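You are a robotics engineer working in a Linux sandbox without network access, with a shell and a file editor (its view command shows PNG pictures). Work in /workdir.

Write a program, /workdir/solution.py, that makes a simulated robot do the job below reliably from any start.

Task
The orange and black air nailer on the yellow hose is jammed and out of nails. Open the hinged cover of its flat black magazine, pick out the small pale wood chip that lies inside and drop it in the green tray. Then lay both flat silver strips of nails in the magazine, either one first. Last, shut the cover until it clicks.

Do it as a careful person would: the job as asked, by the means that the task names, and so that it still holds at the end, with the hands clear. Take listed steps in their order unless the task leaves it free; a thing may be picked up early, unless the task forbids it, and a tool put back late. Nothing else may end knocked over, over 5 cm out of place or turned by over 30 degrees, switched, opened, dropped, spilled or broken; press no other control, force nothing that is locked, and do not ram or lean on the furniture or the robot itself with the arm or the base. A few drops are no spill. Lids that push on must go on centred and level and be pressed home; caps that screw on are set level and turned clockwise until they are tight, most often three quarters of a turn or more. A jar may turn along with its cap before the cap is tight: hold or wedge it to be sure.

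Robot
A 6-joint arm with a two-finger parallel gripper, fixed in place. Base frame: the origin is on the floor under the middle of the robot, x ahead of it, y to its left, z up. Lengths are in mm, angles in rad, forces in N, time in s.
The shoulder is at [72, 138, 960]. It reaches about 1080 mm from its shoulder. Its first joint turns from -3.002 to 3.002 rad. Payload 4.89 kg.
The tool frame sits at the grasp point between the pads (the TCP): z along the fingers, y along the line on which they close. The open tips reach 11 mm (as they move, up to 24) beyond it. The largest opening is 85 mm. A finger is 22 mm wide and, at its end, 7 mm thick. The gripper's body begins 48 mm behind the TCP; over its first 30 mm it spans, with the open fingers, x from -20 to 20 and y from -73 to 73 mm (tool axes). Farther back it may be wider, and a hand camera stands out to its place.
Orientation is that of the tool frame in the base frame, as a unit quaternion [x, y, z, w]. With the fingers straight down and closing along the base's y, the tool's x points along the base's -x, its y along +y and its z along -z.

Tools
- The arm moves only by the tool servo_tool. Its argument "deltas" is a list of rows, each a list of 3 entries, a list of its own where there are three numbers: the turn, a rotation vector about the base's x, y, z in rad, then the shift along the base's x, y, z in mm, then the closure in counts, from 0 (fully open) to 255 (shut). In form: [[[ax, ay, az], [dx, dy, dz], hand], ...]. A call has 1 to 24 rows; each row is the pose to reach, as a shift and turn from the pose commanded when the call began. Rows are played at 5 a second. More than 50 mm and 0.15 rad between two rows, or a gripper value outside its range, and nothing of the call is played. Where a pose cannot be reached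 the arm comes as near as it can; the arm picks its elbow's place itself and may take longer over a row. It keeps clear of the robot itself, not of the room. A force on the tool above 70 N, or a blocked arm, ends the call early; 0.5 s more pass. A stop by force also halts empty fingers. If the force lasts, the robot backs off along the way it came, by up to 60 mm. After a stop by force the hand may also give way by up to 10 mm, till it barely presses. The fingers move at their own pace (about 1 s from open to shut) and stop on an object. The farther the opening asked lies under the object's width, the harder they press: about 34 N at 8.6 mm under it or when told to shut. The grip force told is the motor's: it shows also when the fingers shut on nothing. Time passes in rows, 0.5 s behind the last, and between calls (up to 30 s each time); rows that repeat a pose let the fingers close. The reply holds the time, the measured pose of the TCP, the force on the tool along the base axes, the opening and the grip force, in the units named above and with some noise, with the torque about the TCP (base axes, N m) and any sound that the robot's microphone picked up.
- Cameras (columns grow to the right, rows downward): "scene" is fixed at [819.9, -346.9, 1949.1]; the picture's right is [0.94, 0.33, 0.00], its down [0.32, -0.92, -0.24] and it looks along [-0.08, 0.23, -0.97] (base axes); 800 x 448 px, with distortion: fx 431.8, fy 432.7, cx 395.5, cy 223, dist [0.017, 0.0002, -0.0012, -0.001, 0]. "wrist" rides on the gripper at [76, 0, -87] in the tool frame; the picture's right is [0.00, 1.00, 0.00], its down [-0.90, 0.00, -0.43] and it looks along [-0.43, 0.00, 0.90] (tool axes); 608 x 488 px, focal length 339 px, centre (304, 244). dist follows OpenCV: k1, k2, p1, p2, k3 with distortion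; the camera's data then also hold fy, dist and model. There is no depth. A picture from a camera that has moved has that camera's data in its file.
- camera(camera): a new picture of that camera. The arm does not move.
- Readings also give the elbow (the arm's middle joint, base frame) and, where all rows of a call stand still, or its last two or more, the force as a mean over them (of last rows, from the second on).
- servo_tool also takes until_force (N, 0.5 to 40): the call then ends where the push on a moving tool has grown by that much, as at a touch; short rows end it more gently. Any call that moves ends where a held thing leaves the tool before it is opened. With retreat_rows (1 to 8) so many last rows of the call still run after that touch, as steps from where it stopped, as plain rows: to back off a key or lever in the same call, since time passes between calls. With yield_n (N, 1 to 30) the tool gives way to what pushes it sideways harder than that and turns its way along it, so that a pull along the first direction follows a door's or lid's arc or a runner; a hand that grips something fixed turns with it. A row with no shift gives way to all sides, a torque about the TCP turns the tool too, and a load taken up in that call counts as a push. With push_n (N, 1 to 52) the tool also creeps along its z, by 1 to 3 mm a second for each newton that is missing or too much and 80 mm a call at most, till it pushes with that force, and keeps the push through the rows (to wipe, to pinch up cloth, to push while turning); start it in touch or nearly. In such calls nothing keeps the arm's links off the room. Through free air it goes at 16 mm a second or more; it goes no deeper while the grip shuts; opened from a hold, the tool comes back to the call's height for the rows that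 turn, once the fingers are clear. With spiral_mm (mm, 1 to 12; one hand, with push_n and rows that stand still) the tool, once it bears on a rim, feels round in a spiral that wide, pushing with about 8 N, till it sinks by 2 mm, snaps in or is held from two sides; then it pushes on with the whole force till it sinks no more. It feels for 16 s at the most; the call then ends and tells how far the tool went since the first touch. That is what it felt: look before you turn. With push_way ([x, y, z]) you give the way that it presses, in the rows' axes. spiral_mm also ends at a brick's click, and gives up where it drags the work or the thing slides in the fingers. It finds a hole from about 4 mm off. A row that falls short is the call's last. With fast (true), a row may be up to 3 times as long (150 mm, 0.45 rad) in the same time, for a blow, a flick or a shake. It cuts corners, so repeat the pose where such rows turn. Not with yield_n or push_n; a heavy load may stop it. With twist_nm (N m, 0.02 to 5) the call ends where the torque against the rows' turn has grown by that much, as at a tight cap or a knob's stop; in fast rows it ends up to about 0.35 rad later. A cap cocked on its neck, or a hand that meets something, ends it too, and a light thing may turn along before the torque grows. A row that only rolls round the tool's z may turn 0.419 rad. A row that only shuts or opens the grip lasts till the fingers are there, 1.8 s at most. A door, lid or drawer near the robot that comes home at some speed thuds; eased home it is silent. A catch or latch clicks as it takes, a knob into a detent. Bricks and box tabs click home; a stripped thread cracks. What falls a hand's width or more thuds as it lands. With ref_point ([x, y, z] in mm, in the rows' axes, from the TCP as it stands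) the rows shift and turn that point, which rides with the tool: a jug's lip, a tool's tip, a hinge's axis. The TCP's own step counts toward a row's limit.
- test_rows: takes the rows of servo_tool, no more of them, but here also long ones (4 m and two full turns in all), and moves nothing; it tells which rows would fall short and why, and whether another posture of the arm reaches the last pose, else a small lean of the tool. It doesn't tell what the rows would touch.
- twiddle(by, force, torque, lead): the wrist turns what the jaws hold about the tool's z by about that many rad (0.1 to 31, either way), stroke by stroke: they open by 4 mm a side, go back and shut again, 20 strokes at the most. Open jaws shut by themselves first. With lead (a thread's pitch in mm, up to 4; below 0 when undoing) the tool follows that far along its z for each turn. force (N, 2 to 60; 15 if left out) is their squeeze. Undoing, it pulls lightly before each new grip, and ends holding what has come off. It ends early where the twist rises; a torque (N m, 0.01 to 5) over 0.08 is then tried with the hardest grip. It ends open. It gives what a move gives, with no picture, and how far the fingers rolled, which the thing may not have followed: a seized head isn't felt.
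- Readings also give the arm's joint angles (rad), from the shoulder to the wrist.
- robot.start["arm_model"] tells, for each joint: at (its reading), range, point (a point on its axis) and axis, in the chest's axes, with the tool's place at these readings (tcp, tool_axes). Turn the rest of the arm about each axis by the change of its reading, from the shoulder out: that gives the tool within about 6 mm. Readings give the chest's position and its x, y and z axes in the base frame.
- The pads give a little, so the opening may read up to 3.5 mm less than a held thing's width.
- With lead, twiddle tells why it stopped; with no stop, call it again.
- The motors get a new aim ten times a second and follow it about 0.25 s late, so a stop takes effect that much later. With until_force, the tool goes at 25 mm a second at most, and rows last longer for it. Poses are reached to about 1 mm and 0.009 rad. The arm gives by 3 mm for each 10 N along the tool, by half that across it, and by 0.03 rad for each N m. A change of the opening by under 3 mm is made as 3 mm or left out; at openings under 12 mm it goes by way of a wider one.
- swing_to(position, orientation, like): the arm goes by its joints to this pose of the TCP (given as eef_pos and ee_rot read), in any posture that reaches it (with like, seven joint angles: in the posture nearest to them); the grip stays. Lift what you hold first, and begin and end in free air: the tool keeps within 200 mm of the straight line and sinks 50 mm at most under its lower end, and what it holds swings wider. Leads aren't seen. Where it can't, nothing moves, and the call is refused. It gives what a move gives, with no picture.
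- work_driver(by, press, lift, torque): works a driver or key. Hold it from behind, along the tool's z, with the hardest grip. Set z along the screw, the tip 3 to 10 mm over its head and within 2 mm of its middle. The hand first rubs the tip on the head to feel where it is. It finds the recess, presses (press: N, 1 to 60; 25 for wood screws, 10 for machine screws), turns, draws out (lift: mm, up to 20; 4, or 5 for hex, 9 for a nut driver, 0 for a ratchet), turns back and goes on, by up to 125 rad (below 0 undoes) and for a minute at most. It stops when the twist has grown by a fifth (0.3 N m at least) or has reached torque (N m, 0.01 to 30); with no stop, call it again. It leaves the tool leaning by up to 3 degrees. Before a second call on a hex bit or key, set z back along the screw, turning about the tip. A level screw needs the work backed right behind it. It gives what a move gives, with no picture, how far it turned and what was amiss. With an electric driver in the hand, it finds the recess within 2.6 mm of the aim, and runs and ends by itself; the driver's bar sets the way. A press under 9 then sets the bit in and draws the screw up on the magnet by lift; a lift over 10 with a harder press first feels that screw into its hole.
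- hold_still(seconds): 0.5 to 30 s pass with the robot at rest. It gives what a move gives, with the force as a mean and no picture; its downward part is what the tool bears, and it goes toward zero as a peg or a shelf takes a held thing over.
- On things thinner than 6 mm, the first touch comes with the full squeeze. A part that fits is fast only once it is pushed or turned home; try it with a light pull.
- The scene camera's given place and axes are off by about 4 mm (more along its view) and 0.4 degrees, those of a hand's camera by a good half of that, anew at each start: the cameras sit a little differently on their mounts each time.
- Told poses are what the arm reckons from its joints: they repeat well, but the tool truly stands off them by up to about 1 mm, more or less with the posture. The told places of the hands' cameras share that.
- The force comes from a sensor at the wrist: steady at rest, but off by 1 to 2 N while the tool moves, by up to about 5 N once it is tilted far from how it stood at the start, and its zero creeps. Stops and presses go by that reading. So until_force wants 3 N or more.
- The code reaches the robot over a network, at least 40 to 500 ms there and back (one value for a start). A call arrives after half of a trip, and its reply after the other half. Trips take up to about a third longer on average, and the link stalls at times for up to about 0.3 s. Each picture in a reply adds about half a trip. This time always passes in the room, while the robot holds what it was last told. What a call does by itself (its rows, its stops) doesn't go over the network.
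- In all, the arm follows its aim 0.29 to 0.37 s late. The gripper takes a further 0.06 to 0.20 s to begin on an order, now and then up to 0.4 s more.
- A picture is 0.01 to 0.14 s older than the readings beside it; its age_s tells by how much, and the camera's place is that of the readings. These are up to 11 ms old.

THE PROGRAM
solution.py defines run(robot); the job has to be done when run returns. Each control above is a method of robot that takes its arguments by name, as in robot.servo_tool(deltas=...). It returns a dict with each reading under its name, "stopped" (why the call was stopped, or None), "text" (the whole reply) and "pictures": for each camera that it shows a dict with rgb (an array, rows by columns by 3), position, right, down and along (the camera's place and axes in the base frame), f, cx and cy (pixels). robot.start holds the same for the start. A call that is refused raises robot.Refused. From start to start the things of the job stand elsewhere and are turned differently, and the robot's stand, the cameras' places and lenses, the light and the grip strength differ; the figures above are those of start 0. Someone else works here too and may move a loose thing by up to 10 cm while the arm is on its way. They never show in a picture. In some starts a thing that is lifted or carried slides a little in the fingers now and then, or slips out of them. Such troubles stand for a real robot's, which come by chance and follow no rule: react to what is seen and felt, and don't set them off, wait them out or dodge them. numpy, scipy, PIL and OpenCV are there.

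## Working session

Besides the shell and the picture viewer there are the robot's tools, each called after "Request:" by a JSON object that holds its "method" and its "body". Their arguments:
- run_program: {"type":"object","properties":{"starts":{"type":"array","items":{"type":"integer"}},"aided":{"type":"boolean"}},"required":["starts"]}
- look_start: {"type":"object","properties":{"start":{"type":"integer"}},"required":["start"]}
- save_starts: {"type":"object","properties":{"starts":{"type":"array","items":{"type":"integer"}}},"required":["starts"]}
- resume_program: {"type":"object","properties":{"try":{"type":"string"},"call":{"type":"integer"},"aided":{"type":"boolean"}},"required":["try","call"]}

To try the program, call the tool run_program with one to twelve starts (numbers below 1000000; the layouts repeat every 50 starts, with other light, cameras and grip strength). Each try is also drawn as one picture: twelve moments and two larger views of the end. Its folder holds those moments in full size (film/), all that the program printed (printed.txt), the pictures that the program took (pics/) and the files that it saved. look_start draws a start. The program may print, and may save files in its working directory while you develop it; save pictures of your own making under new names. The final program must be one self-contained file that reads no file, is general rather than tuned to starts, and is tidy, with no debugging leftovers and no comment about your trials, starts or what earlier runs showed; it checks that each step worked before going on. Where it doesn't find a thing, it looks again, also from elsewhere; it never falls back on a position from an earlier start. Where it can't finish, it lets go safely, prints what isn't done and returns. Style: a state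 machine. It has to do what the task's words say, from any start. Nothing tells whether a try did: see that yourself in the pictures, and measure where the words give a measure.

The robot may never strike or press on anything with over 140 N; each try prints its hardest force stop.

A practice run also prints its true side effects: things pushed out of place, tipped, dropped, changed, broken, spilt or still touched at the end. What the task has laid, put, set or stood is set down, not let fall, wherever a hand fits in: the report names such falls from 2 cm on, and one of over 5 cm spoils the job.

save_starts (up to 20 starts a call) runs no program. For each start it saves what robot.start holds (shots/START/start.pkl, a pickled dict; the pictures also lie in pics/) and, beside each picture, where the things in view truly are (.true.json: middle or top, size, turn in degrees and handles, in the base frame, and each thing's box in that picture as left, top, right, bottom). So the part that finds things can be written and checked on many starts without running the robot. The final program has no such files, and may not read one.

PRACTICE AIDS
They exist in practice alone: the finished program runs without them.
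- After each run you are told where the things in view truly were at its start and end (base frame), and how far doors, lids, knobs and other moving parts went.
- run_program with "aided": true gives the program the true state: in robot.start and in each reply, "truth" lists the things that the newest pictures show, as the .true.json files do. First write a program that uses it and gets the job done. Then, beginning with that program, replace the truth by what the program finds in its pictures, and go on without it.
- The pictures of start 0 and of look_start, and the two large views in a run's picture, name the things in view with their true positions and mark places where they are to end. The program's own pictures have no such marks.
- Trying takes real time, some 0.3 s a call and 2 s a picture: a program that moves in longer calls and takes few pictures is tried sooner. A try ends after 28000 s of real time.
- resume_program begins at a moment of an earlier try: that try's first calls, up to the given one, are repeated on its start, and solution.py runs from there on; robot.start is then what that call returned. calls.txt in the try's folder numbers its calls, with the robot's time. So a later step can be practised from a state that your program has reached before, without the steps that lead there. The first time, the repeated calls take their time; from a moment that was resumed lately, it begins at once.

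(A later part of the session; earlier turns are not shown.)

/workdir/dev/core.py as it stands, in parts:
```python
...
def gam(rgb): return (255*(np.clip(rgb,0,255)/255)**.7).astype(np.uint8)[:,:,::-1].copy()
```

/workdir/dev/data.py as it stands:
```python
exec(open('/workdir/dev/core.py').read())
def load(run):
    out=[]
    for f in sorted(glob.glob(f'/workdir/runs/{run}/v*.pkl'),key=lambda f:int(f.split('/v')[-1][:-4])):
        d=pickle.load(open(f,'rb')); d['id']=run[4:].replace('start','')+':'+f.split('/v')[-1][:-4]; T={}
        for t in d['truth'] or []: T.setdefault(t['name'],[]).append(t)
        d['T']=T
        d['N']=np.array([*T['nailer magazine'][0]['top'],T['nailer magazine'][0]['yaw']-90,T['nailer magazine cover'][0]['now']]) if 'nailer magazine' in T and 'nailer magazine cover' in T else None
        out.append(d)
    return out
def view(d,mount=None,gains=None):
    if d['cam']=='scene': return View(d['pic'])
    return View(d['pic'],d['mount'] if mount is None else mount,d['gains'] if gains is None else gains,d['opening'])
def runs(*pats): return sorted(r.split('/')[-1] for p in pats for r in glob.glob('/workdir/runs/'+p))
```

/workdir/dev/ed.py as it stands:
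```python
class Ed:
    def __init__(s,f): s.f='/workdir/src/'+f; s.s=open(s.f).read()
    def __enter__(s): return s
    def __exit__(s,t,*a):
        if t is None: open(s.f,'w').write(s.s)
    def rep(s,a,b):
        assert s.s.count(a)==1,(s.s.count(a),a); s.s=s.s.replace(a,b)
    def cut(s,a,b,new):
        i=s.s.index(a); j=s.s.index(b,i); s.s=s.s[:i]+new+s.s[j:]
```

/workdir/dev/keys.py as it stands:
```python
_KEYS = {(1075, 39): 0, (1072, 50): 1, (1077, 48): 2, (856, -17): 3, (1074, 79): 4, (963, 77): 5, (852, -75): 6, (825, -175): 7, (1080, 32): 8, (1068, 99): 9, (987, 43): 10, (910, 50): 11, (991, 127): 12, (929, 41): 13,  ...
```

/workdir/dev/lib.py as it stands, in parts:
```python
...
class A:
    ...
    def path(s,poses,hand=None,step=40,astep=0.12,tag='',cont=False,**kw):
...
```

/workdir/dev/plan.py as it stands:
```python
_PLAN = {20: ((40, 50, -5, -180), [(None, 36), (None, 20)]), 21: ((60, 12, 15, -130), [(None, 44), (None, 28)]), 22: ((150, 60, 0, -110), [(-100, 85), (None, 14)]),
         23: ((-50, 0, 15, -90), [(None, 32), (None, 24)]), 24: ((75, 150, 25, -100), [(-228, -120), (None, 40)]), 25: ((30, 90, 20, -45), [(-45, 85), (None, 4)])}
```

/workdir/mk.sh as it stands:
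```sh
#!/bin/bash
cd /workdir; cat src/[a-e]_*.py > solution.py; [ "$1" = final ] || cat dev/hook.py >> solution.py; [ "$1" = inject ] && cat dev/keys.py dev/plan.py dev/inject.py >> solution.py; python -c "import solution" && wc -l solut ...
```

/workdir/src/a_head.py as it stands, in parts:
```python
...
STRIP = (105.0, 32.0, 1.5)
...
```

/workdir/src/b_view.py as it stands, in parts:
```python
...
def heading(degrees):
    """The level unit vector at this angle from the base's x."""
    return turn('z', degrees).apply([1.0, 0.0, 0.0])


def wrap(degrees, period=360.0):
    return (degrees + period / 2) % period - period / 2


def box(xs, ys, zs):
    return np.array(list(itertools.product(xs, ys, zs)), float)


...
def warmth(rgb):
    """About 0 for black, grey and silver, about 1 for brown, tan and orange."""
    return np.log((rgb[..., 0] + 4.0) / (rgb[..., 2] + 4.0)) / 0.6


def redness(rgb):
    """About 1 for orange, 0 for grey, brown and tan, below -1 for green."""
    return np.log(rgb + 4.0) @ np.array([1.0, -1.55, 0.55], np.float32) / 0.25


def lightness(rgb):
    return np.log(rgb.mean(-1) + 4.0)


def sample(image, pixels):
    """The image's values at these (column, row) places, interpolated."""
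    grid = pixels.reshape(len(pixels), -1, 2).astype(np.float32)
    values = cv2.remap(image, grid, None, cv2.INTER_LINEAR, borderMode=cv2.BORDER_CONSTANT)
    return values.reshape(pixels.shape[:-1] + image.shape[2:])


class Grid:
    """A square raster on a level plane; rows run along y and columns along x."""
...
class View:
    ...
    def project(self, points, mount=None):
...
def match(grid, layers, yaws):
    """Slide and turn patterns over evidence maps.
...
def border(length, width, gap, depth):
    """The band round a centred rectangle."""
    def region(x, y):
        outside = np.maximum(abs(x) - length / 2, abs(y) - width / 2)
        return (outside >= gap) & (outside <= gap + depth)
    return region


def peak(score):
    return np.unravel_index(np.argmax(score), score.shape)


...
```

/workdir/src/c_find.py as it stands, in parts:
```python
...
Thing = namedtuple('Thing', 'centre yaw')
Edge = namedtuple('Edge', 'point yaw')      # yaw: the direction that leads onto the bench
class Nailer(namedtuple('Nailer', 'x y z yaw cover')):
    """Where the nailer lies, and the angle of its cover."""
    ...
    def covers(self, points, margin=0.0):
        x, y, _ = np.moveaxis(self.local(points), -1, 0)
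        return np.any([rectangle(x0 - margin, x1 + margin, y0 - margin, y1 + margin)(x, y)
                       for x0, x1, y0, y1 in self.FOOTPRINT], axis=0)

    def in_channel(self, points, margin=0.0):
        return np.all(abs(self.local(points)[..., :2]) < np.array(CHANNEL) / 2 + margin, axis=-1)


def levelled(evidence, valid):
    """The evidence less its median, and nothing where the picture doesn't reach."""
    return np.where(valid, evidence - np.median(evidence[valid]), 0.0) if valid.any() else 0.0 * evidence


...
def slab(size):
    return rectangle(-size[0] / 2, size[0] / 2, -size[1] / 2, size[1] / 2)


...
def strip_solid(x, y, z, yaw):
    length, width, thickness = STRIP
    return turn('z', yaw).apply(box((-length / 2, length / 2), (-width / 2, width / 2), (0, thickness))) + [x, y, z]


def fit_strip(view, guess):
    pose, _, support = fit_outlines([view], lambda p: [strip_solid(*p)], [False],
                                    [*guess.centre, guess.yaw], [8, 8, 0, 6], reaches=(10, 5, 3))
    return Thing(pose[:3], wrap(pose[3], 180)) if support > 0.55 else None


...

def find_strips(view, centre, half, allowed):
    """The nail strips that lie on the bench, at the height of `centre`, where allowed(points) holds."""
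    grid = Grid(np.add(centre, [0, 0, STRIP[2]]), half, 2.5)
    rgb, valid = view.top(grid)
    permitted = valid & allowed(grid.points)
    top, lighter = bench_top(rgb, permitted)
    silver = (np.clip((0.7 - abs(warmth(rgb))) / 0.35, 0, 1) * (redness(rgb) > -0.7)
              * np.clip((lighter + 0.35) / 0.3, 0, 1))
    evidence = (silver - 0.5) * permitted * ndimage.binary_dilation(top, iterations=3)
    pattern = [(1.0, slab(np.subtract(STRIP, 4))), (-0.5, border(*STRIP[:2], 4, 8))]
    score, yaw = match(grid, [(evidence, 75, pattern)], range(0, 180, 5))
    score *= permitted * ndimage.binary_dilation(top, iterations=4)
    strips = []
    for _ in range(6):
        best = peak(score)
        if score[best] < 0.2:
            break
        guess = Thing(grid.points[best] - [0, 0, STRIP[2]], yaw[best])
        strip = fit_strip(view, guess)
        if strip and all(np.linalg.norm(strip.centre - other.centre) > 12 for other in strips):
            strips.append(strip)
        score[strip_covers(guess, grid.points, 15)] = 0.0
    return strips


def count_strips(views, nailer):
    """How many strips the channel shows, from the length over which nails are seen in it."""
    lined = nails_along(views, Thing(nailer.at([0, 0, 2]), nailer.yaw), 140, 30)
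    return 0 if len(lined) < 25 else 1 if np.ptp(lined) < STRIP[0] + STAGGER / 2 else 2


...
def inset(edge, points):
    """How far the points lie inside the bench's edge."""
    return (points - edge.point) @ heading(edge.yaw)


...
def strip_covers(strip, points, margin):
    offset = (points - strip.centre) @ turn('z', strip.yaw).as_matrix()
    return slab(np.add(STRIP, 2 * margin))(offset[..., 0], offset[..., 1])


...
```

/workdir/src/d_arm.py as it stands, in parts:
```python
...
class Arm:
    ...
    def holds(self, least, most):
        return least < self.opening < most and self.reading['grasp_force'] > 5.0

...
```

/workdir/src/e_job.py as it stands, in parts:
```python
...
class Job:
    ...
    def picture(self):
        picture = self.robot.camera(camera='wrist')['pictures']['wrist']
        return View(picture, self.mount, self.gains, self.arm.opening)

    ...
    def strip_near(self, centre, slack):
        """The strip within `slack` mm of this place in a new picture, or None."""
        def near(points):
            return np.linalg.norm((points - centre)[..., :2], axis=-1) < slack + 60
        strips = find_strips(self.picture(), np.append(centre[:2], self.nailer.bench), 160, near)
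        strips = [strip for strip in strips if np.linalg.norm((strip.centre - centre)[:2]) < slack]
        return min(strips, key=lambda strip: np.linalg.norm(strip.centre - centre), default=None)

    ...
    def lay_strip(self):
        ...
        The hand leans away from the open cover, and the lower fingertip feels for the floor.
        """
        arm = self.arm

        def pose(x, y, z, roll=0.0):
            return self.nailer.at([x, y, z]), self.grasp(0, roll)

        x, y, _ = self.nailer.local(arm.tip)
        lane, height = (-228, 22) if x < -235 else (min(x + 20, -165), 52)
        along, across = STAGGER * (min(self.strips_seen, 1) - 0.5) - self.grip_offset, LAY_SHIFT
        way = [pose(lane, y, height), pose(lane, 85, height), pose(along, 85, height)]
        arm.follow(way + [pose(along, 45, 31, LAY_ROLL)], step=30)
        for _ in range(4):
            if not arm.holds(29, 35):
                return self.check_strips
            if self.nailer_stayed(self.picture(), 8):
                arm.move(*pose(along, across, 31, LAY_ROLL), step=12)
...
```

View /workdir/v/a.png

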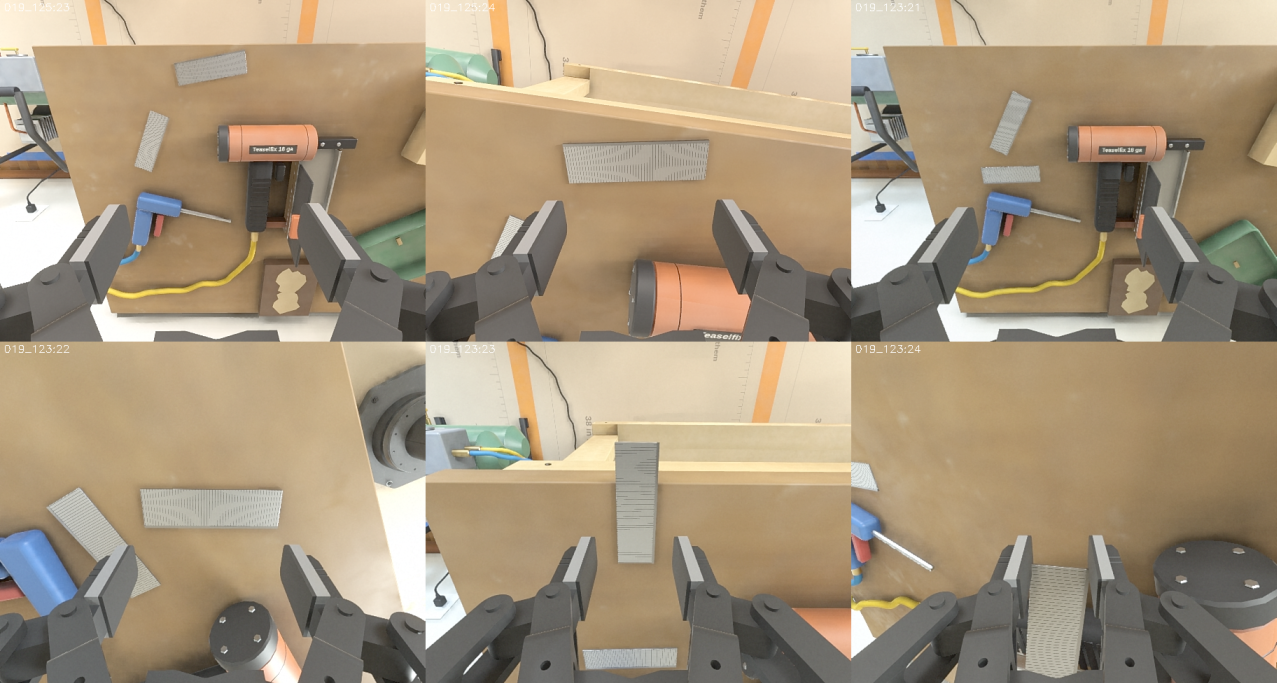

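```bash
cd /workdir && cat dev/core.py dev/t11.py dev/test_strips.py
```

```text
import glob,pickle,sys,json,time
exec(''.join(open(f).read() for f in sorted(glob.glob('/workdir/src/[a-c]_*.py'))))
np.set_printoptions(precision=1,suppress=True,linewidth=220)
def gam(rgb): return (255*(np.clip(rgb,0,255)/255)**.7).astype(np.uint8)[:,:,::-1].copy()
exec(open('dev/data.py').read())
ims=[]
for a in sys.argv[1:]:
    r,i=a.split(':'); D=load(runs(r.replace('_','_start'))[0]); d=D[int(i)-1]; M=D[6]['N']; edge=Edge(np.array([M[0]-239,0,880.]),0)
    v=view(d); N=Nailer(*d['nailer']); far=d['state']=='choose_strip'; c=np.append(d['tip'][:2],N.bench)
    S=find_strips(v,c,420 if far else 160,lambda p:(inset(edge,p)>0)&~N.covers(p)); im=gam(v.rgb)
    for s in S: cv2.polylines(im,[cv2.convexHull(v.project(strip_solid(*s.centre,s.yaw)).round().astype(np.int32))],True,(0,0,255),1)
    for t in d['T'].get('brad strip',[]): cv2.circle(im,tuple(v.project(np.array([t['centre']],float))[0].astype(int)),4,(0,255,0),-1)
    cv2.putText(im,a+' '+d['state'],(5,15),0,0.6,(255,0,0),2); ims.append(im)
while len(ims)%3: ims.append(ims[0]*0)
cv2.imwrite('v/a.png',cv2.resize(np.vstack([np.hstack(ims[i:i+3]) for i in range(0,len(ims),3)]),None,fx=.75,fy=.75,interpolation=cv2.INTER_AREA))
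exec(open('dev/data.py').read())
from multiprocessing import Pool
def one(r):
    D=load(r); out=[]; M=D[6]['N'] if D[6]['N'] is not None else D[5]['N']; edge=Edge(np.array([M[0]-239,0,880.]),0); n=0
    for k,d in enumerate(D):
        if d['state'] not in('choose_strip','slide_strip','pick_strip','fetch_strip') or k>55: continue
        v=view(d); N=Nailer(*d['nailer']); far=d['state']=='choose_strip'
        c=np.append(d['tip'][:2],N.bench)
        S=find_strips(v,c,420 if far else 160,lambda p:(inset(edge,p)>0)&~N.covers(p))
        T=[np.array(t['centre'],float) for t in d['T'].get('brad strip',[]) if not N.in_channel(t['centre'])]
        for s in S:
            e=min([np.linalg.norm((s.centre-t)[:2]) for t in T],default=999)
            sc=[a for a,b in SC if b is s][0]
            out.append(('true' if e<25 else 'false',far,r[1:3]+'_'+d['id'],round(float(sc),2),s.centre[:2].round().tolist(),round(e,1)))
        for t in T:
            px=v.project(t+box((-55,55),(-55,55),(0,)))
            if (sample(v.clear,px[None])>.99).all() and not any(np.linalg.norm((s.centre-t)[:2])<25 for s in S) and abs(t-c)[:2].max()<(360 if far else 100): out.append(('miss',far,r[1:3]+'_'+d['id'],0,0,0))
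    return out
R=sum(Pool(2).map(one,runs(*sys.argv[1:])),[])
for far in(True,False):
    t=[x for x in R if x[0]=='true' and x[1]==far]; f=[x for x in R if x[0]=='false' and x[1]==far]
    print('far' if far else 'near',len(t),'low',[x[2:4] for x in sorted(t,key=lambda x:x[3])[:10]]); print(' err',[(x[2],x[5]) for x in sorted(t,key=lambda x:-x[5])[:8]])
    print(' false',len(f),[x[2:5] for x in sorted(f,key=lambda x:-x[3])[:12]])
print('miss',[x[1:3] for x in R if x[0]=='miss'])
```

```bash
cd /workdir && cat > dev/t12.py <<'EOF'
exec(open('dev/data.py').read())
src=open('src/c_find.py').read()
i=src.index('def find_strips'); j=src.index('def count_strips')
code=src[i:j].replace("    strips = []\n","    strips = []; G.update(rgb=rgb,top=top,evidence=evidence,score=score.copy(),grid=grid,c=[])\n").replace("        if strip and all(","        G['c'].append((score[best],guess,strip))\n        if strip and all(")
G={}; exec(code)
rows=[]
for a in sys.argv[1:]:
    r,i=a.split(':'); D=load(runs(r.replace('_','_start'))[0]); d=D[int(i)-1]
    v=view(d); N=Nailer(*d['nailer']); c=np.append(d['tip'][:2],N.bench)
    S=find_strips(v,c,160,lambda p:np.linalg.norm((p-c)[...,:2],axis=-1)<(100 if d['state']=='pick_strip' else 85))
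    print(a,[t['centre'] for t in d['T'].get('brad strip',[])],[(round(float(s),2),g.centre,g.yaw,f) for s,g,f in G['c']])
    g=lambda x,lo,hi:cv2.cvtColor((255*np.clip((x-lo)/(hi-lo),0,1)).astype(np.uint8),cv2.COLOR_GRAY2BGR)
    rows.append(np.hstack([gam(G['rgb']),g(G['top']*1.,0,1),g(G['evidence'],-.5,.5),g(G['score'],-.3,.7)]))
cv2.imwrite('v/a.png',cv2.resize(np.vstack(rows),None,fx=2,fy=2,interpolation=cv2.INTER_NEAREST))
EOF
python dev/t12.py 019_125:24 019_123:23 019_120:32 019_122:24
```

```text
019_125:24 [[612.0, -321.0, 881.0], [728.0, -424.0, 881.0]] []
019_123:23 [[602.0, -407.0, 881.0], [789.0, -413.0, 881.0]] [(0.43, array([ 578.4, -406.7,  879.5]), np.float64(0.0), Thing(centre=array([ 578.4, -409. ,  879.5]), yaw=np.float64(0.29390815649252033)))]
019_120:32 [[864.0, -132.0, 881.0], [866.0, -154.0, 937.0]] [(0.27, array([ 861.1, -125.5,  880.4]), np.float64(10.0), Thing(centre=array([ 864.6, -132.6,  880.4]), yaw=np.float64(1.390286137537288)))]
019_122:24 [[672.0, -334.0, 881.0], [748.0, -406.0, 881.0]] [(0.59, array([ 673.7, -332.3,  879.1]), np.float64(50.0), Thing(centre=array([ 671.6, -334.8,  879.1]), yaw=np.float64(45.07231051725884)))]
```

View /workdir/v/a.png

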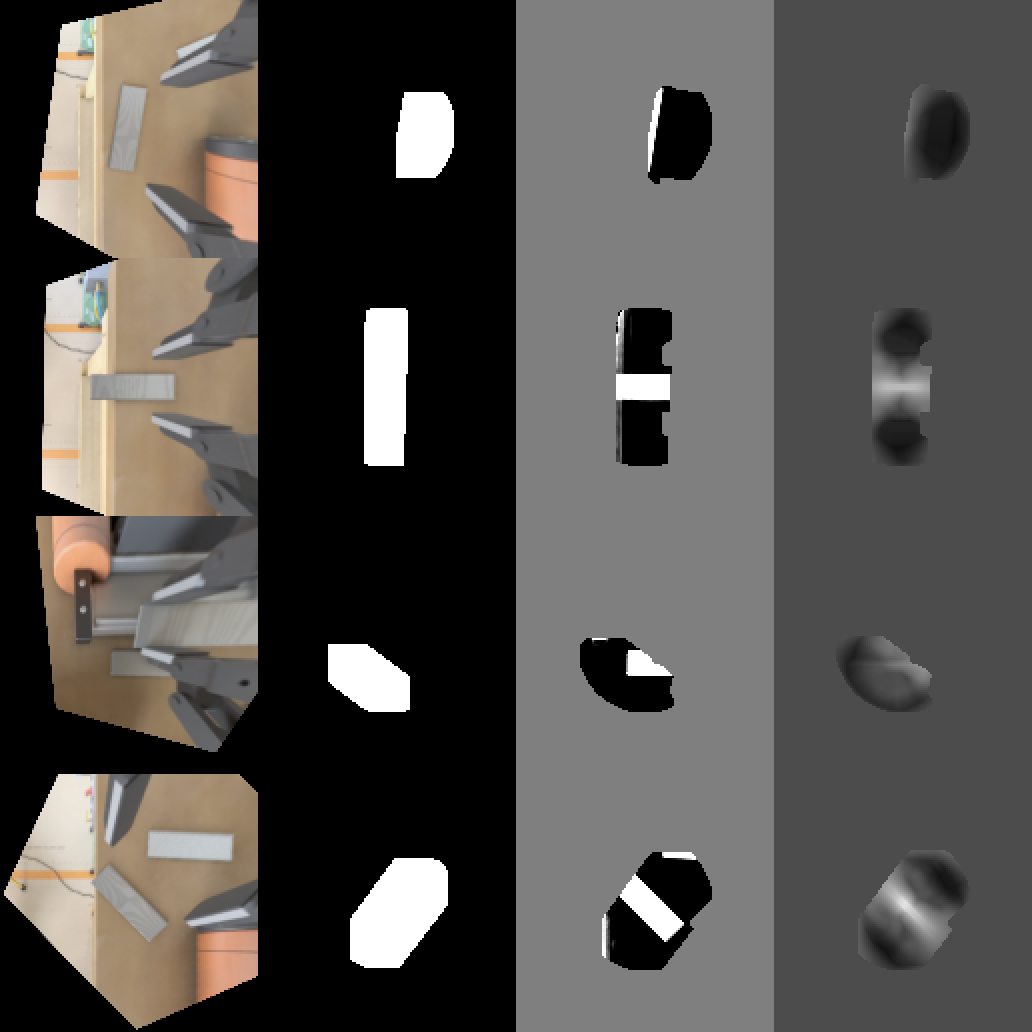

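```bash
cd /workdir && cat > /tmp/e2.py <<'EOF'
import sys; sys.path.insert(0,'dev')
from ed import Ed
with Ed('e_job.py') as e:
    e.cut("        def near(points):\n", "        strips = [strip for strip in strips if np", """        strips = find_strips(self.picture(), np.append(centre[:2], self.nailer.bench), 200, self.on_bench)
""")
    e.rep("lane, height = (-228, 22) if x < -235 else (min(x + 20, -165), 52)", "lane, height = (-208 - self.grip_offset, 22) if x < -235 else (min(x + 20, -165), 52)")
EOF
python /tmp/e2.py; cat > dev/test_strips.py <<'EOF'
exec(open('dev/data.py').read())
from multiprocessing import Pool
_f=fit_outlines; SUP=[]
def fit_outlines(*a,**k):
    r=_f(*a,**k); SUP.append(r); return r
def one(r):
    D=load(r); out=[]; M=D[6]['N'] if D[6]['N'] is not None else D[5]['N']; edge=Edge(np.array([M[0]-239,0,880.]),0); n=0
    for k,d in enumerate(D):
        if d['state'] not in('choose_strip','slide_strip','pick_strip','fetch_strip') or k>42: continue
        v=view(d); N=Nailer(*d['nailer']); far=d['state']=='choose_strip'
        c=np.append(d['tip'][:2],N.bench); SUP.clear()
        S=find_strips(v,c,420 if far else 200,lambda p:(inset(edge,p)>0)&~N.covers(p))
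        T=[np.array(t['centre'],float) for t in d['T'].get('brad strip',[]) if not N.in_channel(t['centre'])]
        if not far: S=[s for s in S if np.linalg.norm((s.centre-c)[:2])<40]; T=[t for t in T if np.linalg.norm((t-c)[:2])<25]
        for s in S:
            e=min([np.linalg.norm((s.centre-t)[:2]) for t in T],default=999)
            sc=[x[2] for x in SUP if np.allclose(x[0][:3],s.centre)][0]
            out.append(('true' if e<25 else 'false',d['state'],r[1:3]+'_'+d['id'],round(float(sc),2),s.centre[:2].round().tolist(),round(float(e),1)))
        for t in T:
            px=v.project(t+box((-55,55),(-55,55),(0,)))
            if (not far or (sample(v.clear,px[None])>.99).all()) and not any(np.linalg.norm((s.centre-t)[:2])<25 for s in S) and abs(t-c)[:2].max()<360: out.append(('miss',d['state'],r[1:3]+'_'+d['id'],0,0,0))
    return out
R=sum(Pool(2).map(one,runs(*sys.argv[1:])),[])
for far in('choose_strip','slide_strip','pick_strip'):
    t=[x for x in R if x[0]=='true' and x[1]==far]; f=[x for x in R if x[0]=='false' and x[1]==far]
    print(far,len(t),'low',[x[2:4] for x in sorted(t,key=lambda x:x[3])[:10]]); print(' err',[(x[2],x[5]) for x in sorted(t,key=lambda x:-x[5])[:8]])
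    print(' false',len(f),[x[2:5] for x in sorted(f,key=lambda x:-x[3])[:12]])
print('miss',[x[1:3] for x in R if x[0]=='miss'])
EOF
time python dev/test_strips.py "016*" "017*" "018*" "019*"
```

```text
choose_strip 290 low [('19_124:34', 0.57), ('19_124:40', 0.57), ('19_124:42', 0.58), ('19_121:27', 0.59), ('19_121:37', 0.6), ('19_121:43', 0.61), ('18_71:32', 0.62), ('19_121:35', 0.63), ('19_121:39', 0.63), ('19_121:41', 0.63)]
 err [('19_123:40', 14.9), ('19_123:36', 14.4), ('19_123:42', 14.4), ('19_123:38', 14.3), ('19_123:34', 14.0), ('19_123:32', 13.9), ('18_74:30', 3.2), ('18_74:36', 3.0)]
 false 14 [('18_73:20', 1.0, [789.0, -412.0]), ('18_73:21', 1.0, [789.0, -412.0]), ('18_73:27', 1.0, [789.0, -412.0]), ('18_75:34', 1.0, [803.0, -62.0]), ('18_73:20', 0.98, [697.0, -405.0]), ('18_75:23', 0.98, [728.0, -424.0]), ('18_75:28', 0.97, [803.0, -63.0]), ('18_75:28', 0.95, [728.0, -424.0]), ('18_75:22', 0.88, [729.0, -424.0]), ('18_73:21', 0.84, [697.0, -406.0]), ('18_75:22', 0.8, [613.0, -321.0]), ('18_75:23', 0.78, [613.0, -321.0])]
slide_strip 105 low [('16_52:30', 0.83), ('16_57:22', 0.87), ('17_67:25', 0.89), ('18_71:36', 0.9), ('18_74:26', 0.9), ('19_120:24', 0.9), ('17_63:19', 0.92), ('17_67:19', 0.92), ('18_75:24', 0.92), ('19_125:28', 0.92)]
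 err [('18_74:26', 1.9), ('18_74:43', 1.9), ('17_60:22', 1.8), ('17_61:24', 1.7), ('19_124:24', 1.7), ('19_124:29', 1.7), ('19_121:34', 1.6), ('19_124:41', 1.6)]
 false 0 []
pick_strip 75 low [('19_122:39', 0.67), ('16_57:20', 0.77), ('16_54:26', 0.88), ('16_54:29', 0.89), ('18_74:27', 0.89), ('18_74:32', 0.89), ('19_120:25', 0.89), ('16_55:33', 0.9), ('16_67:20', 0.9), ('17_67:20', 0.9)]
 err [('16_57:20', 15.4), ('19_122:39', 14.6), ('19_123:23', 2.3), ('17_61:25', 2.1), ('19_120:31', 2.1), ('18_70:25', 2.0), ('19_124:25', 2.0), ('16_52:31', 1.8)]
 false 0 []
miss [('pick_strip', '17_67:26'), ('pick_strip', '17_67:29'), ('pick_strip', '18_70:37'), ('pick_strip', '18_75:36'), ('pick_strip', '19_122:42'), ('slide_strip', '19_123:33'), ('slide_strip', '19_123:35'), ('slide_strip', '19_123:37'), ('slide_strip', '19_123:39'), ('slide_strip', '19_123:41'), ('slide_strip', '19_123:43')]
real	1m3.391s
user	1m51.667s
sys	0m2.107s
```

```bash
cd /workdir && sed -i 's/420 if far else 160/420 if far else 200/' dev/t11.py && python dev/t11.py 016_57:20 019_122:39 017_67:26 018_70:37 018_75:36 019_122:42
```

```text
(no output)
```

View /workdir/v/a.png

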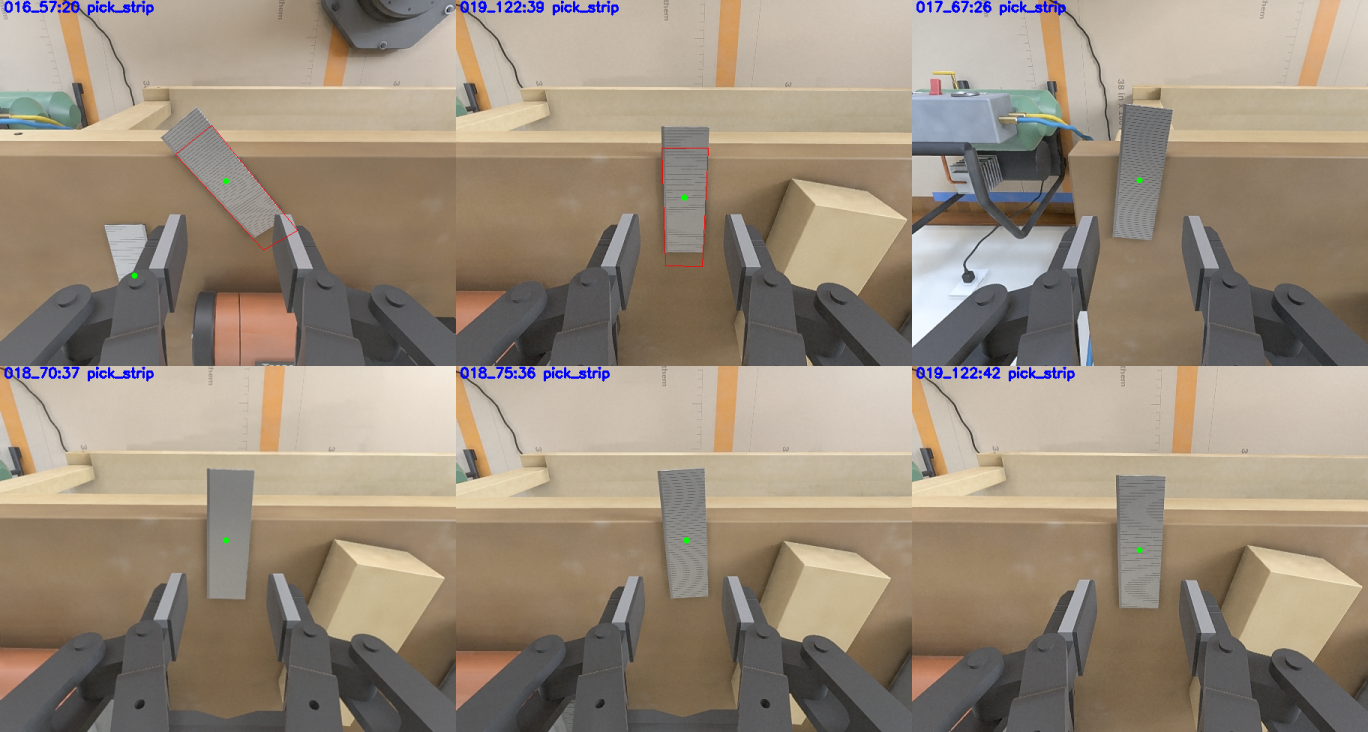

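```bash
cd /workdir && python - <<'EOF'
s=open('dev/t12.py').read()
s=s.replace("d=D[int(i)-1]\n","d=D[int(i)-1]; edge=Edge(np.array([D[6]['N'][0]-239,0,880.]),0)\n")
s=s.replace("160,lambda p:np.linalg.norm((p-c)[...,:2],axis=-1)<(100 if d['state']=='pick_strip' else 85))","200,lambda p:(inset(edge,p)>0)&~N.covers(p))").replace("fx=2,fy=2","fx=1.5,fy=1.5")
open('dev/t12.py','w').write(s)
EOF
python dev/t12.py 016_57:20 019_122:39 017_67:26 018_70:37 | cut -c1-400
```

```text
016_57:20 [[440.0, -615.0, 881.0], [349.0, -535.0, 881.0]] [(0.46, array([ 361.2, -525.7,  879.3]), np.float64(40.0), Thing(centre=array([ 360.3, -524.6,  879.3]), yaw=np.float64(38.55291124267839)))]
019_122:39 [[661.0, -43.0, 881.0], [860.0, -136.0, 901.0]] [(0.21, array([675.6, -47. , 879.1]), np.float64(10.0), Thing(centre=array([675.6, -43.2, 879.1]), yaw=np.float64(0.034238244663214346)))]
017_67:26 [[599.0, -579.0, 881.0], [813.0, -204.0, 901.0]] []
018_70:37 [[648.0, -96.0, 881.0], [864.0, -190.0, 901.0]] []
```

View /workdir/v/a.png

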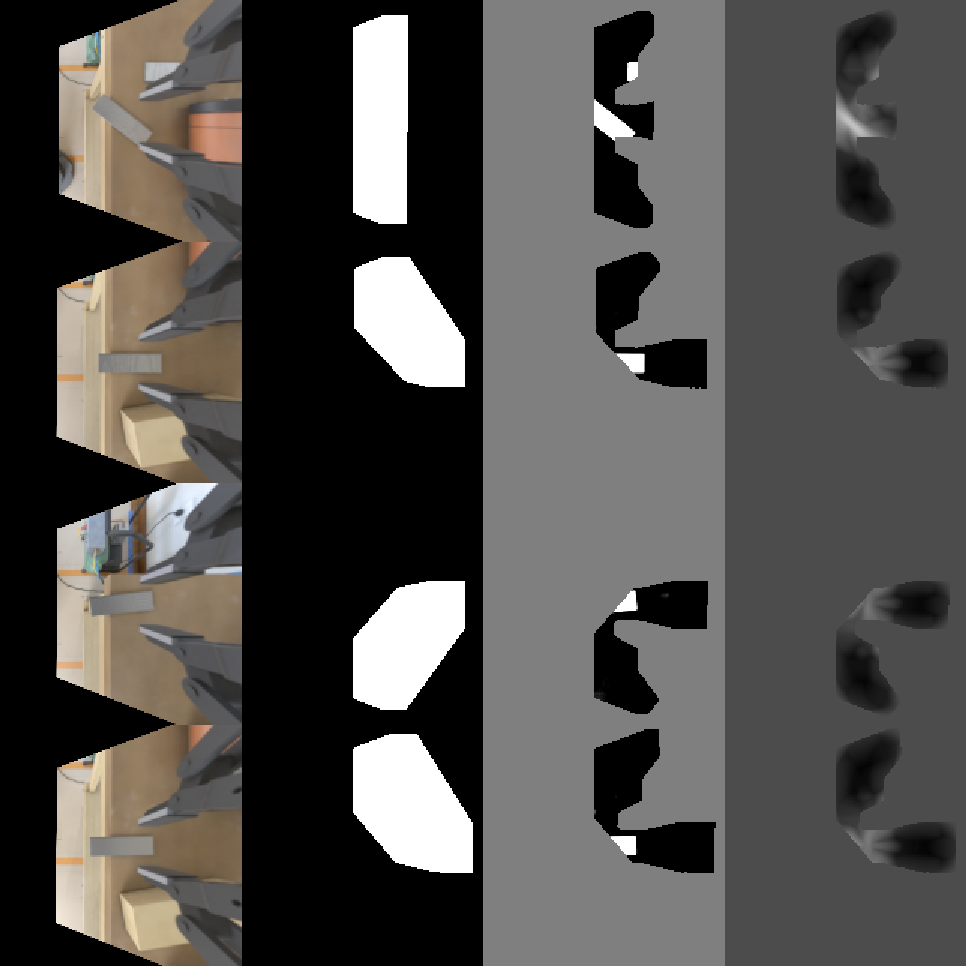

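```bash
cd /workdir && cat > /tmp/e3.py <<'EOF'
import sys; sys.path.insert(0,'dev')
from ed import Ed
with Ed('c_find.py') as e:
    e.cut("def fit_strip(", "def count_strips", '''def fit_strip(view, guess, least_support):
    """The strip's exact pose from its outline, tried from several places along its length; or None."""
    starts = [guess.centre + shift * heading(guess.yaw) for shift in (0, -13, 13)]
    pose, _, support = max((fit_outlines([view], lambda p: [strip_solid(*p)], [False], [*start, guess.yaw],
                                         [8, 8, 0, 6], reaches=(10, 5, 3)) for start in starts), key=lambda fit: fit[2])
    return Thing(pose[:3], wrap(pose[3], 180)) if support > least_support else None


def bench_top(rgb, permitted):
    """The cells inside the outline of the wide brown areas, and how much lighter than these each cell is."""
    brown = permitted & (warmth(rgb) > 0.5) & (abs(redness(rgb)) < 0.5)
    lighter = lightness(rgb) - (np.percentile(lightness(rgb)[brown], 35) if brown.any() else 0.0)
    wide = ndimage.binary_opening(brown & (lighter < 0.6), np.ones((17, 17))).astype(np.uint8)
    if wide.any():
        cv2.fillConvexPoly(wide, cv2.convexHull(cv2.findNonZero(wide)), 1)
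    return ndimage.binary_dilation(wide, iterations=3), lighter


def find_strips(view, centre, half, allowed, close=False):
    """The nail strips that lie on the bench, at the height of `centre`, where allowed(points) holds.

    A far view also shows the grey floor, so it is searched only inside the bench's outline.
    A `close` view shows too little of the bench for that, but must show the strip's outline well.
    """
    grid = Grid(np.add(centre, [0, 0, STRIP[2]]), half, 2.5)
    rgb, valid = view.top(grid)
    permitted = valid & allowed(grid.points)
    top, lighter = bench_top(rgb, permitted)
    permitted &= top | close
    silver = (np.clip((0.7 - abs(warmth(rgb))) / 0.35, 0, 1) * (redness(rgb) > -0.7)
              * np.clip((lighter + 0.35) / 0.3, 0, 1))
    pattern = [(1.0, slab(np.subtract(STRIP, 4))), (-0.5, border(*STRIP[:2], 4, 8))]
    score, yaw = match(grid, [((silver - 0.5) * permitted, 75, pattern)], range(0, 180, 5))
    score *= permitted
    strips = []
    for _ in range(6):
        best = peak(score)
        if score[best] < 0.2:
            break
        guess = Thing(grid.points[best] - [0, 0, STRIP[2]], yaw[best])
        strip = fit_strip(view, guess, 0.72 if close else 0.55)
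        if strip and all(np.linalg.norm(strip.centre - other.centre) > 12 for other in strips):
            strips.append(strip)
        score[strip_covers(guess, grid.points, 15)] = 0.0
    return strips


''')
with Ed('e_job.py') as e:
    e.rep("200, self.on_bench)", "140, self.on_bench, close=True)")
EOF
python /tmp/e3.py; sed -i 's/420 if far else 200,lambda p:(inset(edge,p)>0)&~N.covers(p))/420 if far else 140,lambda p:(inset(edge,p)>0)\&~N.covers(p),close=not far)/' dev/test_strips.py dev/t11.py; time python dev/test_strips.py "015*" "016*" "017*" "018*" "019*"
```

```text
choose_strip 315 low [('19_124:40', 0.57), ('19_124:42', 0.58), ('19_121:27', 0.59), ('19_121:37', 0.6), ('19_124:34', 0.6), ('19_121:43', 0.61), ('17_65:16', 0.62), ('18_71:32', 0.62), ('19_121:35', 0.63), ('19_121:39', 0.63)]
 err [('19_123:42', 14.6), ('19_123:36', 14.4), ('19_123:38', 14.3), ('19_123:34', 14.0), ('19_123:32', 13.9), ('19_123:40', 13.9), ('18_74:30', 3.2), ('15_67:14', 3.0)]
 false 17 [('18_73:20', 1.0, [789.0, -412.0]), ('18_73:21', 1.0, [789.0, -412.0]), ('18_73:27', 1.0, [789.0, -412.0]), ('18_75:34', 1.0, [803.0, -62.0]), ('18_73:20', 0.98, [697.0, -405.0]), ('18_75:23', 0.98, [728.0, -424.0]), ('18_75:28', 0.97, [803.0, -63.0]), ('18_75:28', 0.95, [728.0, -424.0]), ('18_75:22', 0.88, [729.0, -424.0]), ('18_73:21', 0.84, [697.0, -406.0]), ('18_75:22', 0.8, [613.0, -321.0]), ('18_75:23', 0.78, [613.0, -321.0])]
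slide_strip 112 low [('16_52:30', 0.84), ('16_57:22', 0.87), ('17_67:25', 0.9), ('18_71:36', 0.9), ('18_74:26', 0.9), ('19_120:24', 0.9), ('17_63:19', 0.92), ('17_67:19', 0.92), ('18_75:24', 0.92), ('19_125:28', 0.92)]
 err [('18_74:26', 1.9), ('18_74:43', 1.9), ('15_79:17', 1.8), ('17_60:22', 1.8), ('15_79:24', 1.7), ('17_61:24', 1.7), ('19_124:24', 1.7), ('19_124:29', 1.7)]
 false 0 []
pick_strip 87 low [('16_54:26', 0.88), ('16_54:29', 0.89), ('18_74:27', 0.89), ('18_74:32', 0.89), ('19_120:25', 0.89), ('16_55:33', 0.9), ('16_67:20', 0.9), ('17_67:20', 0.9), ('19_123:23', 0.9), ('17_68:20', 0.91)]
 err [('19_123:23', 2.3), ('17_61:25', 2.1), ('19_120:31', 2.1), ('18_70:25', 2.0), ('19_124:25', 2.0), ('15_56:21', 1.9), ('16_52:31', 1.8), ('16_52:37', 1.8)]
 false 0 []
miss [('slide_strip', '19_123:33'), ('slide_strip', '19_123:35'), ('slide_strip', '19_123:37'), ('slide_strip', '19_123:39'), ('slide_strip', '19_123:41'), ('slide_strip', '19_123:43')]
real	1m9.654s
user	2m6.679s
sys	0m2.610s
```

```bash
cd /workdir && sed -i "s/        for s in S:/        for s in S if d['truth'] else []:/" dev/test_strips.py && ./mk.sh inject && python dev/test_strips.py "018*" "017*" | grep false
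```

```text
1355 solution.py
 false 1 [('18_71:21', 0.6, [532.0, -407.0])]
 false 0 []
 false 0 []
```

Request:
{"method": "run_program", "body": {"starts": [120,121,123,124,125], "aided": true}}

```text
start 120: the program ran to its end; ended at 500 s after 234 calls; force stops 0; side effects: brad strip was let fall 3 cm into its place; picture: runs/020_start120/film.png
truly, at the start (base frame, mm): nailer magazine cover middle [881.0, -194.0, 918.0], turned to -0.0 degrees (shut 0.0, open 95.0); sorting tray middle [1061.0, 2.0, 897.0], turned 80.0 degrees; brad strip middle [674.0, -276.0, 881.0], turned 137.0 degrees; nailer magazine top [870.0, -198.0, 900.0], turned 90.0 degrees; brad strip middle [729.0, -470.0, 881.0], turned -52.0 degrees; nailing block middle [730.0, 0.0, 899.0], turned -10.0 degrees; brad nailer trigger middle [820.0, -258.0, 910.0], slid to -0.0 (shut 0.0, open 6.0); brad nailer middle [853.0, -254.0, 909.0], turned 90.0 degrees
truly, at the end (base frame, mm): nailer magazine cover middle [830.0, -193.0, 918.0], turned to -0.0 degrees (shut 0.0, open 95.0); wood chip middle [1082.0, 37.0, 885.0], turned -85.0 degrees; sorting tray middle [1061.0, 2.0, 897.0], turned 80.0 degrees; nailer magazine top [819.0, -197.0, 900.0], turned 94.0 degrees; brad nailer trigger middle [773.0, -261.0, 910.0], slid to -0.0 (shut 0.0, open 6.0); brad nailer middle [806.0, -254.0, 909.0], turned 94.0 degrees; nailing block middle [730.0, 0.0, 899.0], turned -10.0 degrees; blow gun trigger middle [940.0, -475.0, 892.0], slid to -0.0 (shut 0.0, open 8.0); blow gun middle [961.0, -435.0, 892.0], turned 75.0 degrees; walnut panel middle [1130.0, -200.0, 889.0], turned 0.0 degrees
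truly, parts that move: nailer magazine cover turns from 0 (shut) to 95 (open) degrees: -0 at the start, -0 to 95 on the way, -0 at the end; brad nailer trigger slides from 0 (shut) to 6 (open) mm: -0 at the start, -0 to -0 on the way, -0 at the end; blow gun trigger slides from 0 (shut) to 8 (open) mm: -0 at the start, -0 to -0 on the way, -0 at the end
Done.

start 121: the program ran to its end; ended at 355 s after 175 calls; force stops 0; side effects: brad strip was let fall 3 cm into its place; picture: runs/020_start121/film.png
truly, at the start (base frame, mm): nailer magazine cover middle [781.0, -144.0, 918.0], turned to -0.0 degrees (shut 0.0, open 95.0); sorting tray middle [881.0, 91.0, 897.0], turned -172.0 degrees; brad strip middle [572.0, -278.0, 881.0], turned 53.0 degrees; nailer magazine top [770.0, -148.0, 900.0], turned 90.0 degrees; brad strip middle [600.0, -405.0, 881.0], turned -90.0 degrees; nailing block middle [630.0, 50.0, 899.0], turned -10.0 degrees; brad nailer trigger middle [720.0, -208.0, 910.0], slid to -0.0 (shut 0.0, open 6.0); brad nailer middle [753.0, -204.0, 909.0], turned 90.0 degrees
truly, at the end (base frame, mm): nailer magazine cover middle [781.0, -144.0, 918.0], turned to -0.0 degrees (shut 0.0, open 95.0); wood chip middle [875.0, 75.0, 885.0], turned -146.0 degrees; sorting tray middle [881.0, 91.0, 897.0], turned -172.0 degrees; nailer magazine top [770.0, -147.0, 900.0], turned 90.0 degrees; brad nailer trigger middle [720.0, -208.0, 910.0], slid to -0.0 (shut 0.0, open 6.0); brad nailer middle [753.0, -203.0, 909.0], turned 90.0 degrees; nailing block middle [630.0, 50.0, 899.0], turned -10.0 degrees; blow gun trigger middle [841.0, -425.0, 892.0], slid to -0.0 (shut 0.0, open 8.0); blow gun middle [861.0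, -385.0, 892.0], turned 75.0 degrees; walnut panel middle [1030.0, -150.0, 889.0], turned 0.0 degrees
truly, parts that move: nailer magazine cover turns from 0 (shut) to 95 (open) degrees: -0 at the start, -0 to 95 on the way, -0 at the end; brad nailer trigger slides from 0 (shut) to 6 (open) mm: -0 at the start, -0 to -0 on the way, -0 at the end; blow gun trigger slides from 0 (shut) to 8 (open) mm: -0 at the start, -0 to -0 on the way, -0 at the end; bench charger battery gauge button slides from 0 (shut) to 3 (open) mm: -0 at the start, -0 to -0 on the way, -0 at the end
Not done: only 1 of 2 strips are seen in the magazine

start 123: the program ran to its end; ended at 278 s after 154 calls; force stops 0; side effects: none; picture: runs/020_start123/film.png
truly, at the start (base frame, mm): nailer magazine cover middle [831.0, -144.0, 918.0], turned to -0.0 degrees (shut 0.0, open 95.0); sorting tray middle [1004.0, 56.0, 897.0], turned -139.0 degrees; brad strip middle [697.0, -406.0, 881.0], turned 62.0 degrees; nailer magazine top [820.0, -148.0, 900.0], turned 90.0 degrees; brad strip middle [789.0, -413.0, 881.0], turned 2.0 degrees
truly, at the end (base frame, mm): nailer magazine cover middle [832.0, -144.0, 918.0], turned to -0.0 degrees (shut 0.0, open 95.0); wood chip middle [1007.0, 65.0, 885.0], turned -144.0 degrees; sorting tray middle [1004.0, 56.0, 897.0], turned -139.0 degrees; nailer magazine top [821.0, -148.0, 900.0], turned 90.0 degrees; brad nailer trigger middle [771.0, -208.0, 910.0], slid to -0.0 (shut 0.0, open 6.0); brad nailer middle [804.0, -204.0, 909.0], turned 90.0 degrees; nailing block middle [680.0, 50.0, 899.0], turned -10.0 degrees; blow gun trigger middle [890.0, -425.0, 892.0], slid to -0.0 (shut 0.0, open 8.0);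 blow gun middle [911.0, -385.0, 892.0], turned 75.0 degrees; walnut panel middle [1080.0, -150.0, 889.0], turned 0.0 degrees
truly, parts that move: nailer magazine cover turns from 0 (shut) to 95 (open) degrees: -0 at the start, -0 to 95 on the way, -0 at the end; brad nailer trigger slides from 0 (shut) to 6 (open) mm: -0 at the start, -0 to -0 on the way, -0 at the end; blow gun trigger slides from 0 (shut) to 8 (open) mm: -0 at the start, -0 to -0 on the way, -0 at the end
Done.

start 124: the program ran to its end; ended at 335 s after 195 calls; force stops 0; side effects: none; picture: runs/020_start124/film.png
truly, at the start (base frame, mm): nailer magazine cover middle [781.0, -194.0, 918.0], turned to -0.0 degrees (shut 0.0, open 95.0); sorting tray middle [953.0, 8.0, 897.0], turned 157.0 degrees; brad strip middle [569.0, -323.0, 881.0], turned 109.0 degrees; nailer magazine top [770.0, -198.0, 900.0], turned 90.0 degrees; brad strip middle [630.0, -473.0, 881.0], turned -89.0 degrees; nailing block middle [630.0, 0.0, 899.0], turned -10.0 degrees; brad nailer trigger middle [720.0, -258.0, 910.0], slid to -0.0 (shut 0.0, open 6.0); brad nailer middle [753.0, -254.0, 909.0], turned 90.0 degrees
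truly, at the end (base frame, mm): 
truly, parts that move: nailer magazine cover turns from 0 (shut) to 95 (open) degrees: -0 at the start, -0 to 95 on the way, -0 at the end; brad nailer trigger slides from 0 (shut) to 6 (open) mm: -0 at the start, -0 to -0 on the way, -0 at the end; blow gun trigger slides from 0 (shut) to 8 (open) mm: -0 at the start, -0 to -0 on the way, -0 at the end
Done.

start 125: the program ran to its end; ended at 364 s after 198 calls; force stops 1, the hardest at 70 N; side effects: brad strip was let fall 4 cm into its place; picture: runs/020_start125/film.png
truly, at the start (base frame, mm): nailer magazine cover middle [831.0, -144.0, 918.0], turned to -0.0 degrees (shut 0.0, open 95.0); sorting tray middle [953.0, 74.0, 897.0], turned 120.0 degrees; brad strip middle [612.0, -321.0, 881.0], turned -171.0 degrees; nailer magazine top [820.0, -148.0, 900.0], turned 90.0 degrees; brad strip middle [728.0, -424.0, 881.0], turned 67.0 degrees; spare charger middle [730.0, 270.0, 905.0], turned -94.0 degrees; nailing block middle [680.0, 50.0, 899.0], turned -10.0 degrees; battery pack middle [728.0, 553.0, 960.0], turned -87.0 degrees; battery charger middle [730.0, 520.0, 905.0], turned -87.0 degrees
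truly, at the end (base frame, mm): nailer magazine cover middle [831.0, -144.0, 918.0], turned to -0.0 degrees (shut 0.0, open 95.0); wood chip middle [943.0, 60.0, 885.0], turned -147.0 degrees; sorting tray middle [953.0, 74.0, 897.0], turned 120.0 degrees; nailer magazine top [820.0, -147.0, 900.0], turned 90.0 degrees; brad nailer trigger middle [770.0, -208.0, 910.0], slid to -0.0 (shut 0.0, open 6.0); brad nailer middle [803.0, -203.0, 909.0], turned 90.0 degrees; nailing block middle [680.0, 50.0, 899.0], turned -10.0 degrees; blow gun trigger middle [890.0, -425.0, 892.0], slid to -0.0 (shut 0.0, open 8.0); blow gun middle [911.0, -385.0, 892.0], turned 75.0 degrees; walnut panel middle [1080.0, -150.0, 889.0], turned 0.0 degrees
truly, parts that move: nailer magazine cover turns from 0 (shut) to 95 (open) degrees: -0 at the start, -0 to 95 on the way, -0 at the end; brad nailer trigger slides from 0 (shut) to 6 (open) mm: -0 at the start, -0 to -0 on the way, -0 at the end; blow gun trigger slides from 0 (shut) to 8 (open) mm: -0 at the start, -0 to -0 on the way, -0 at the end
Done.
```

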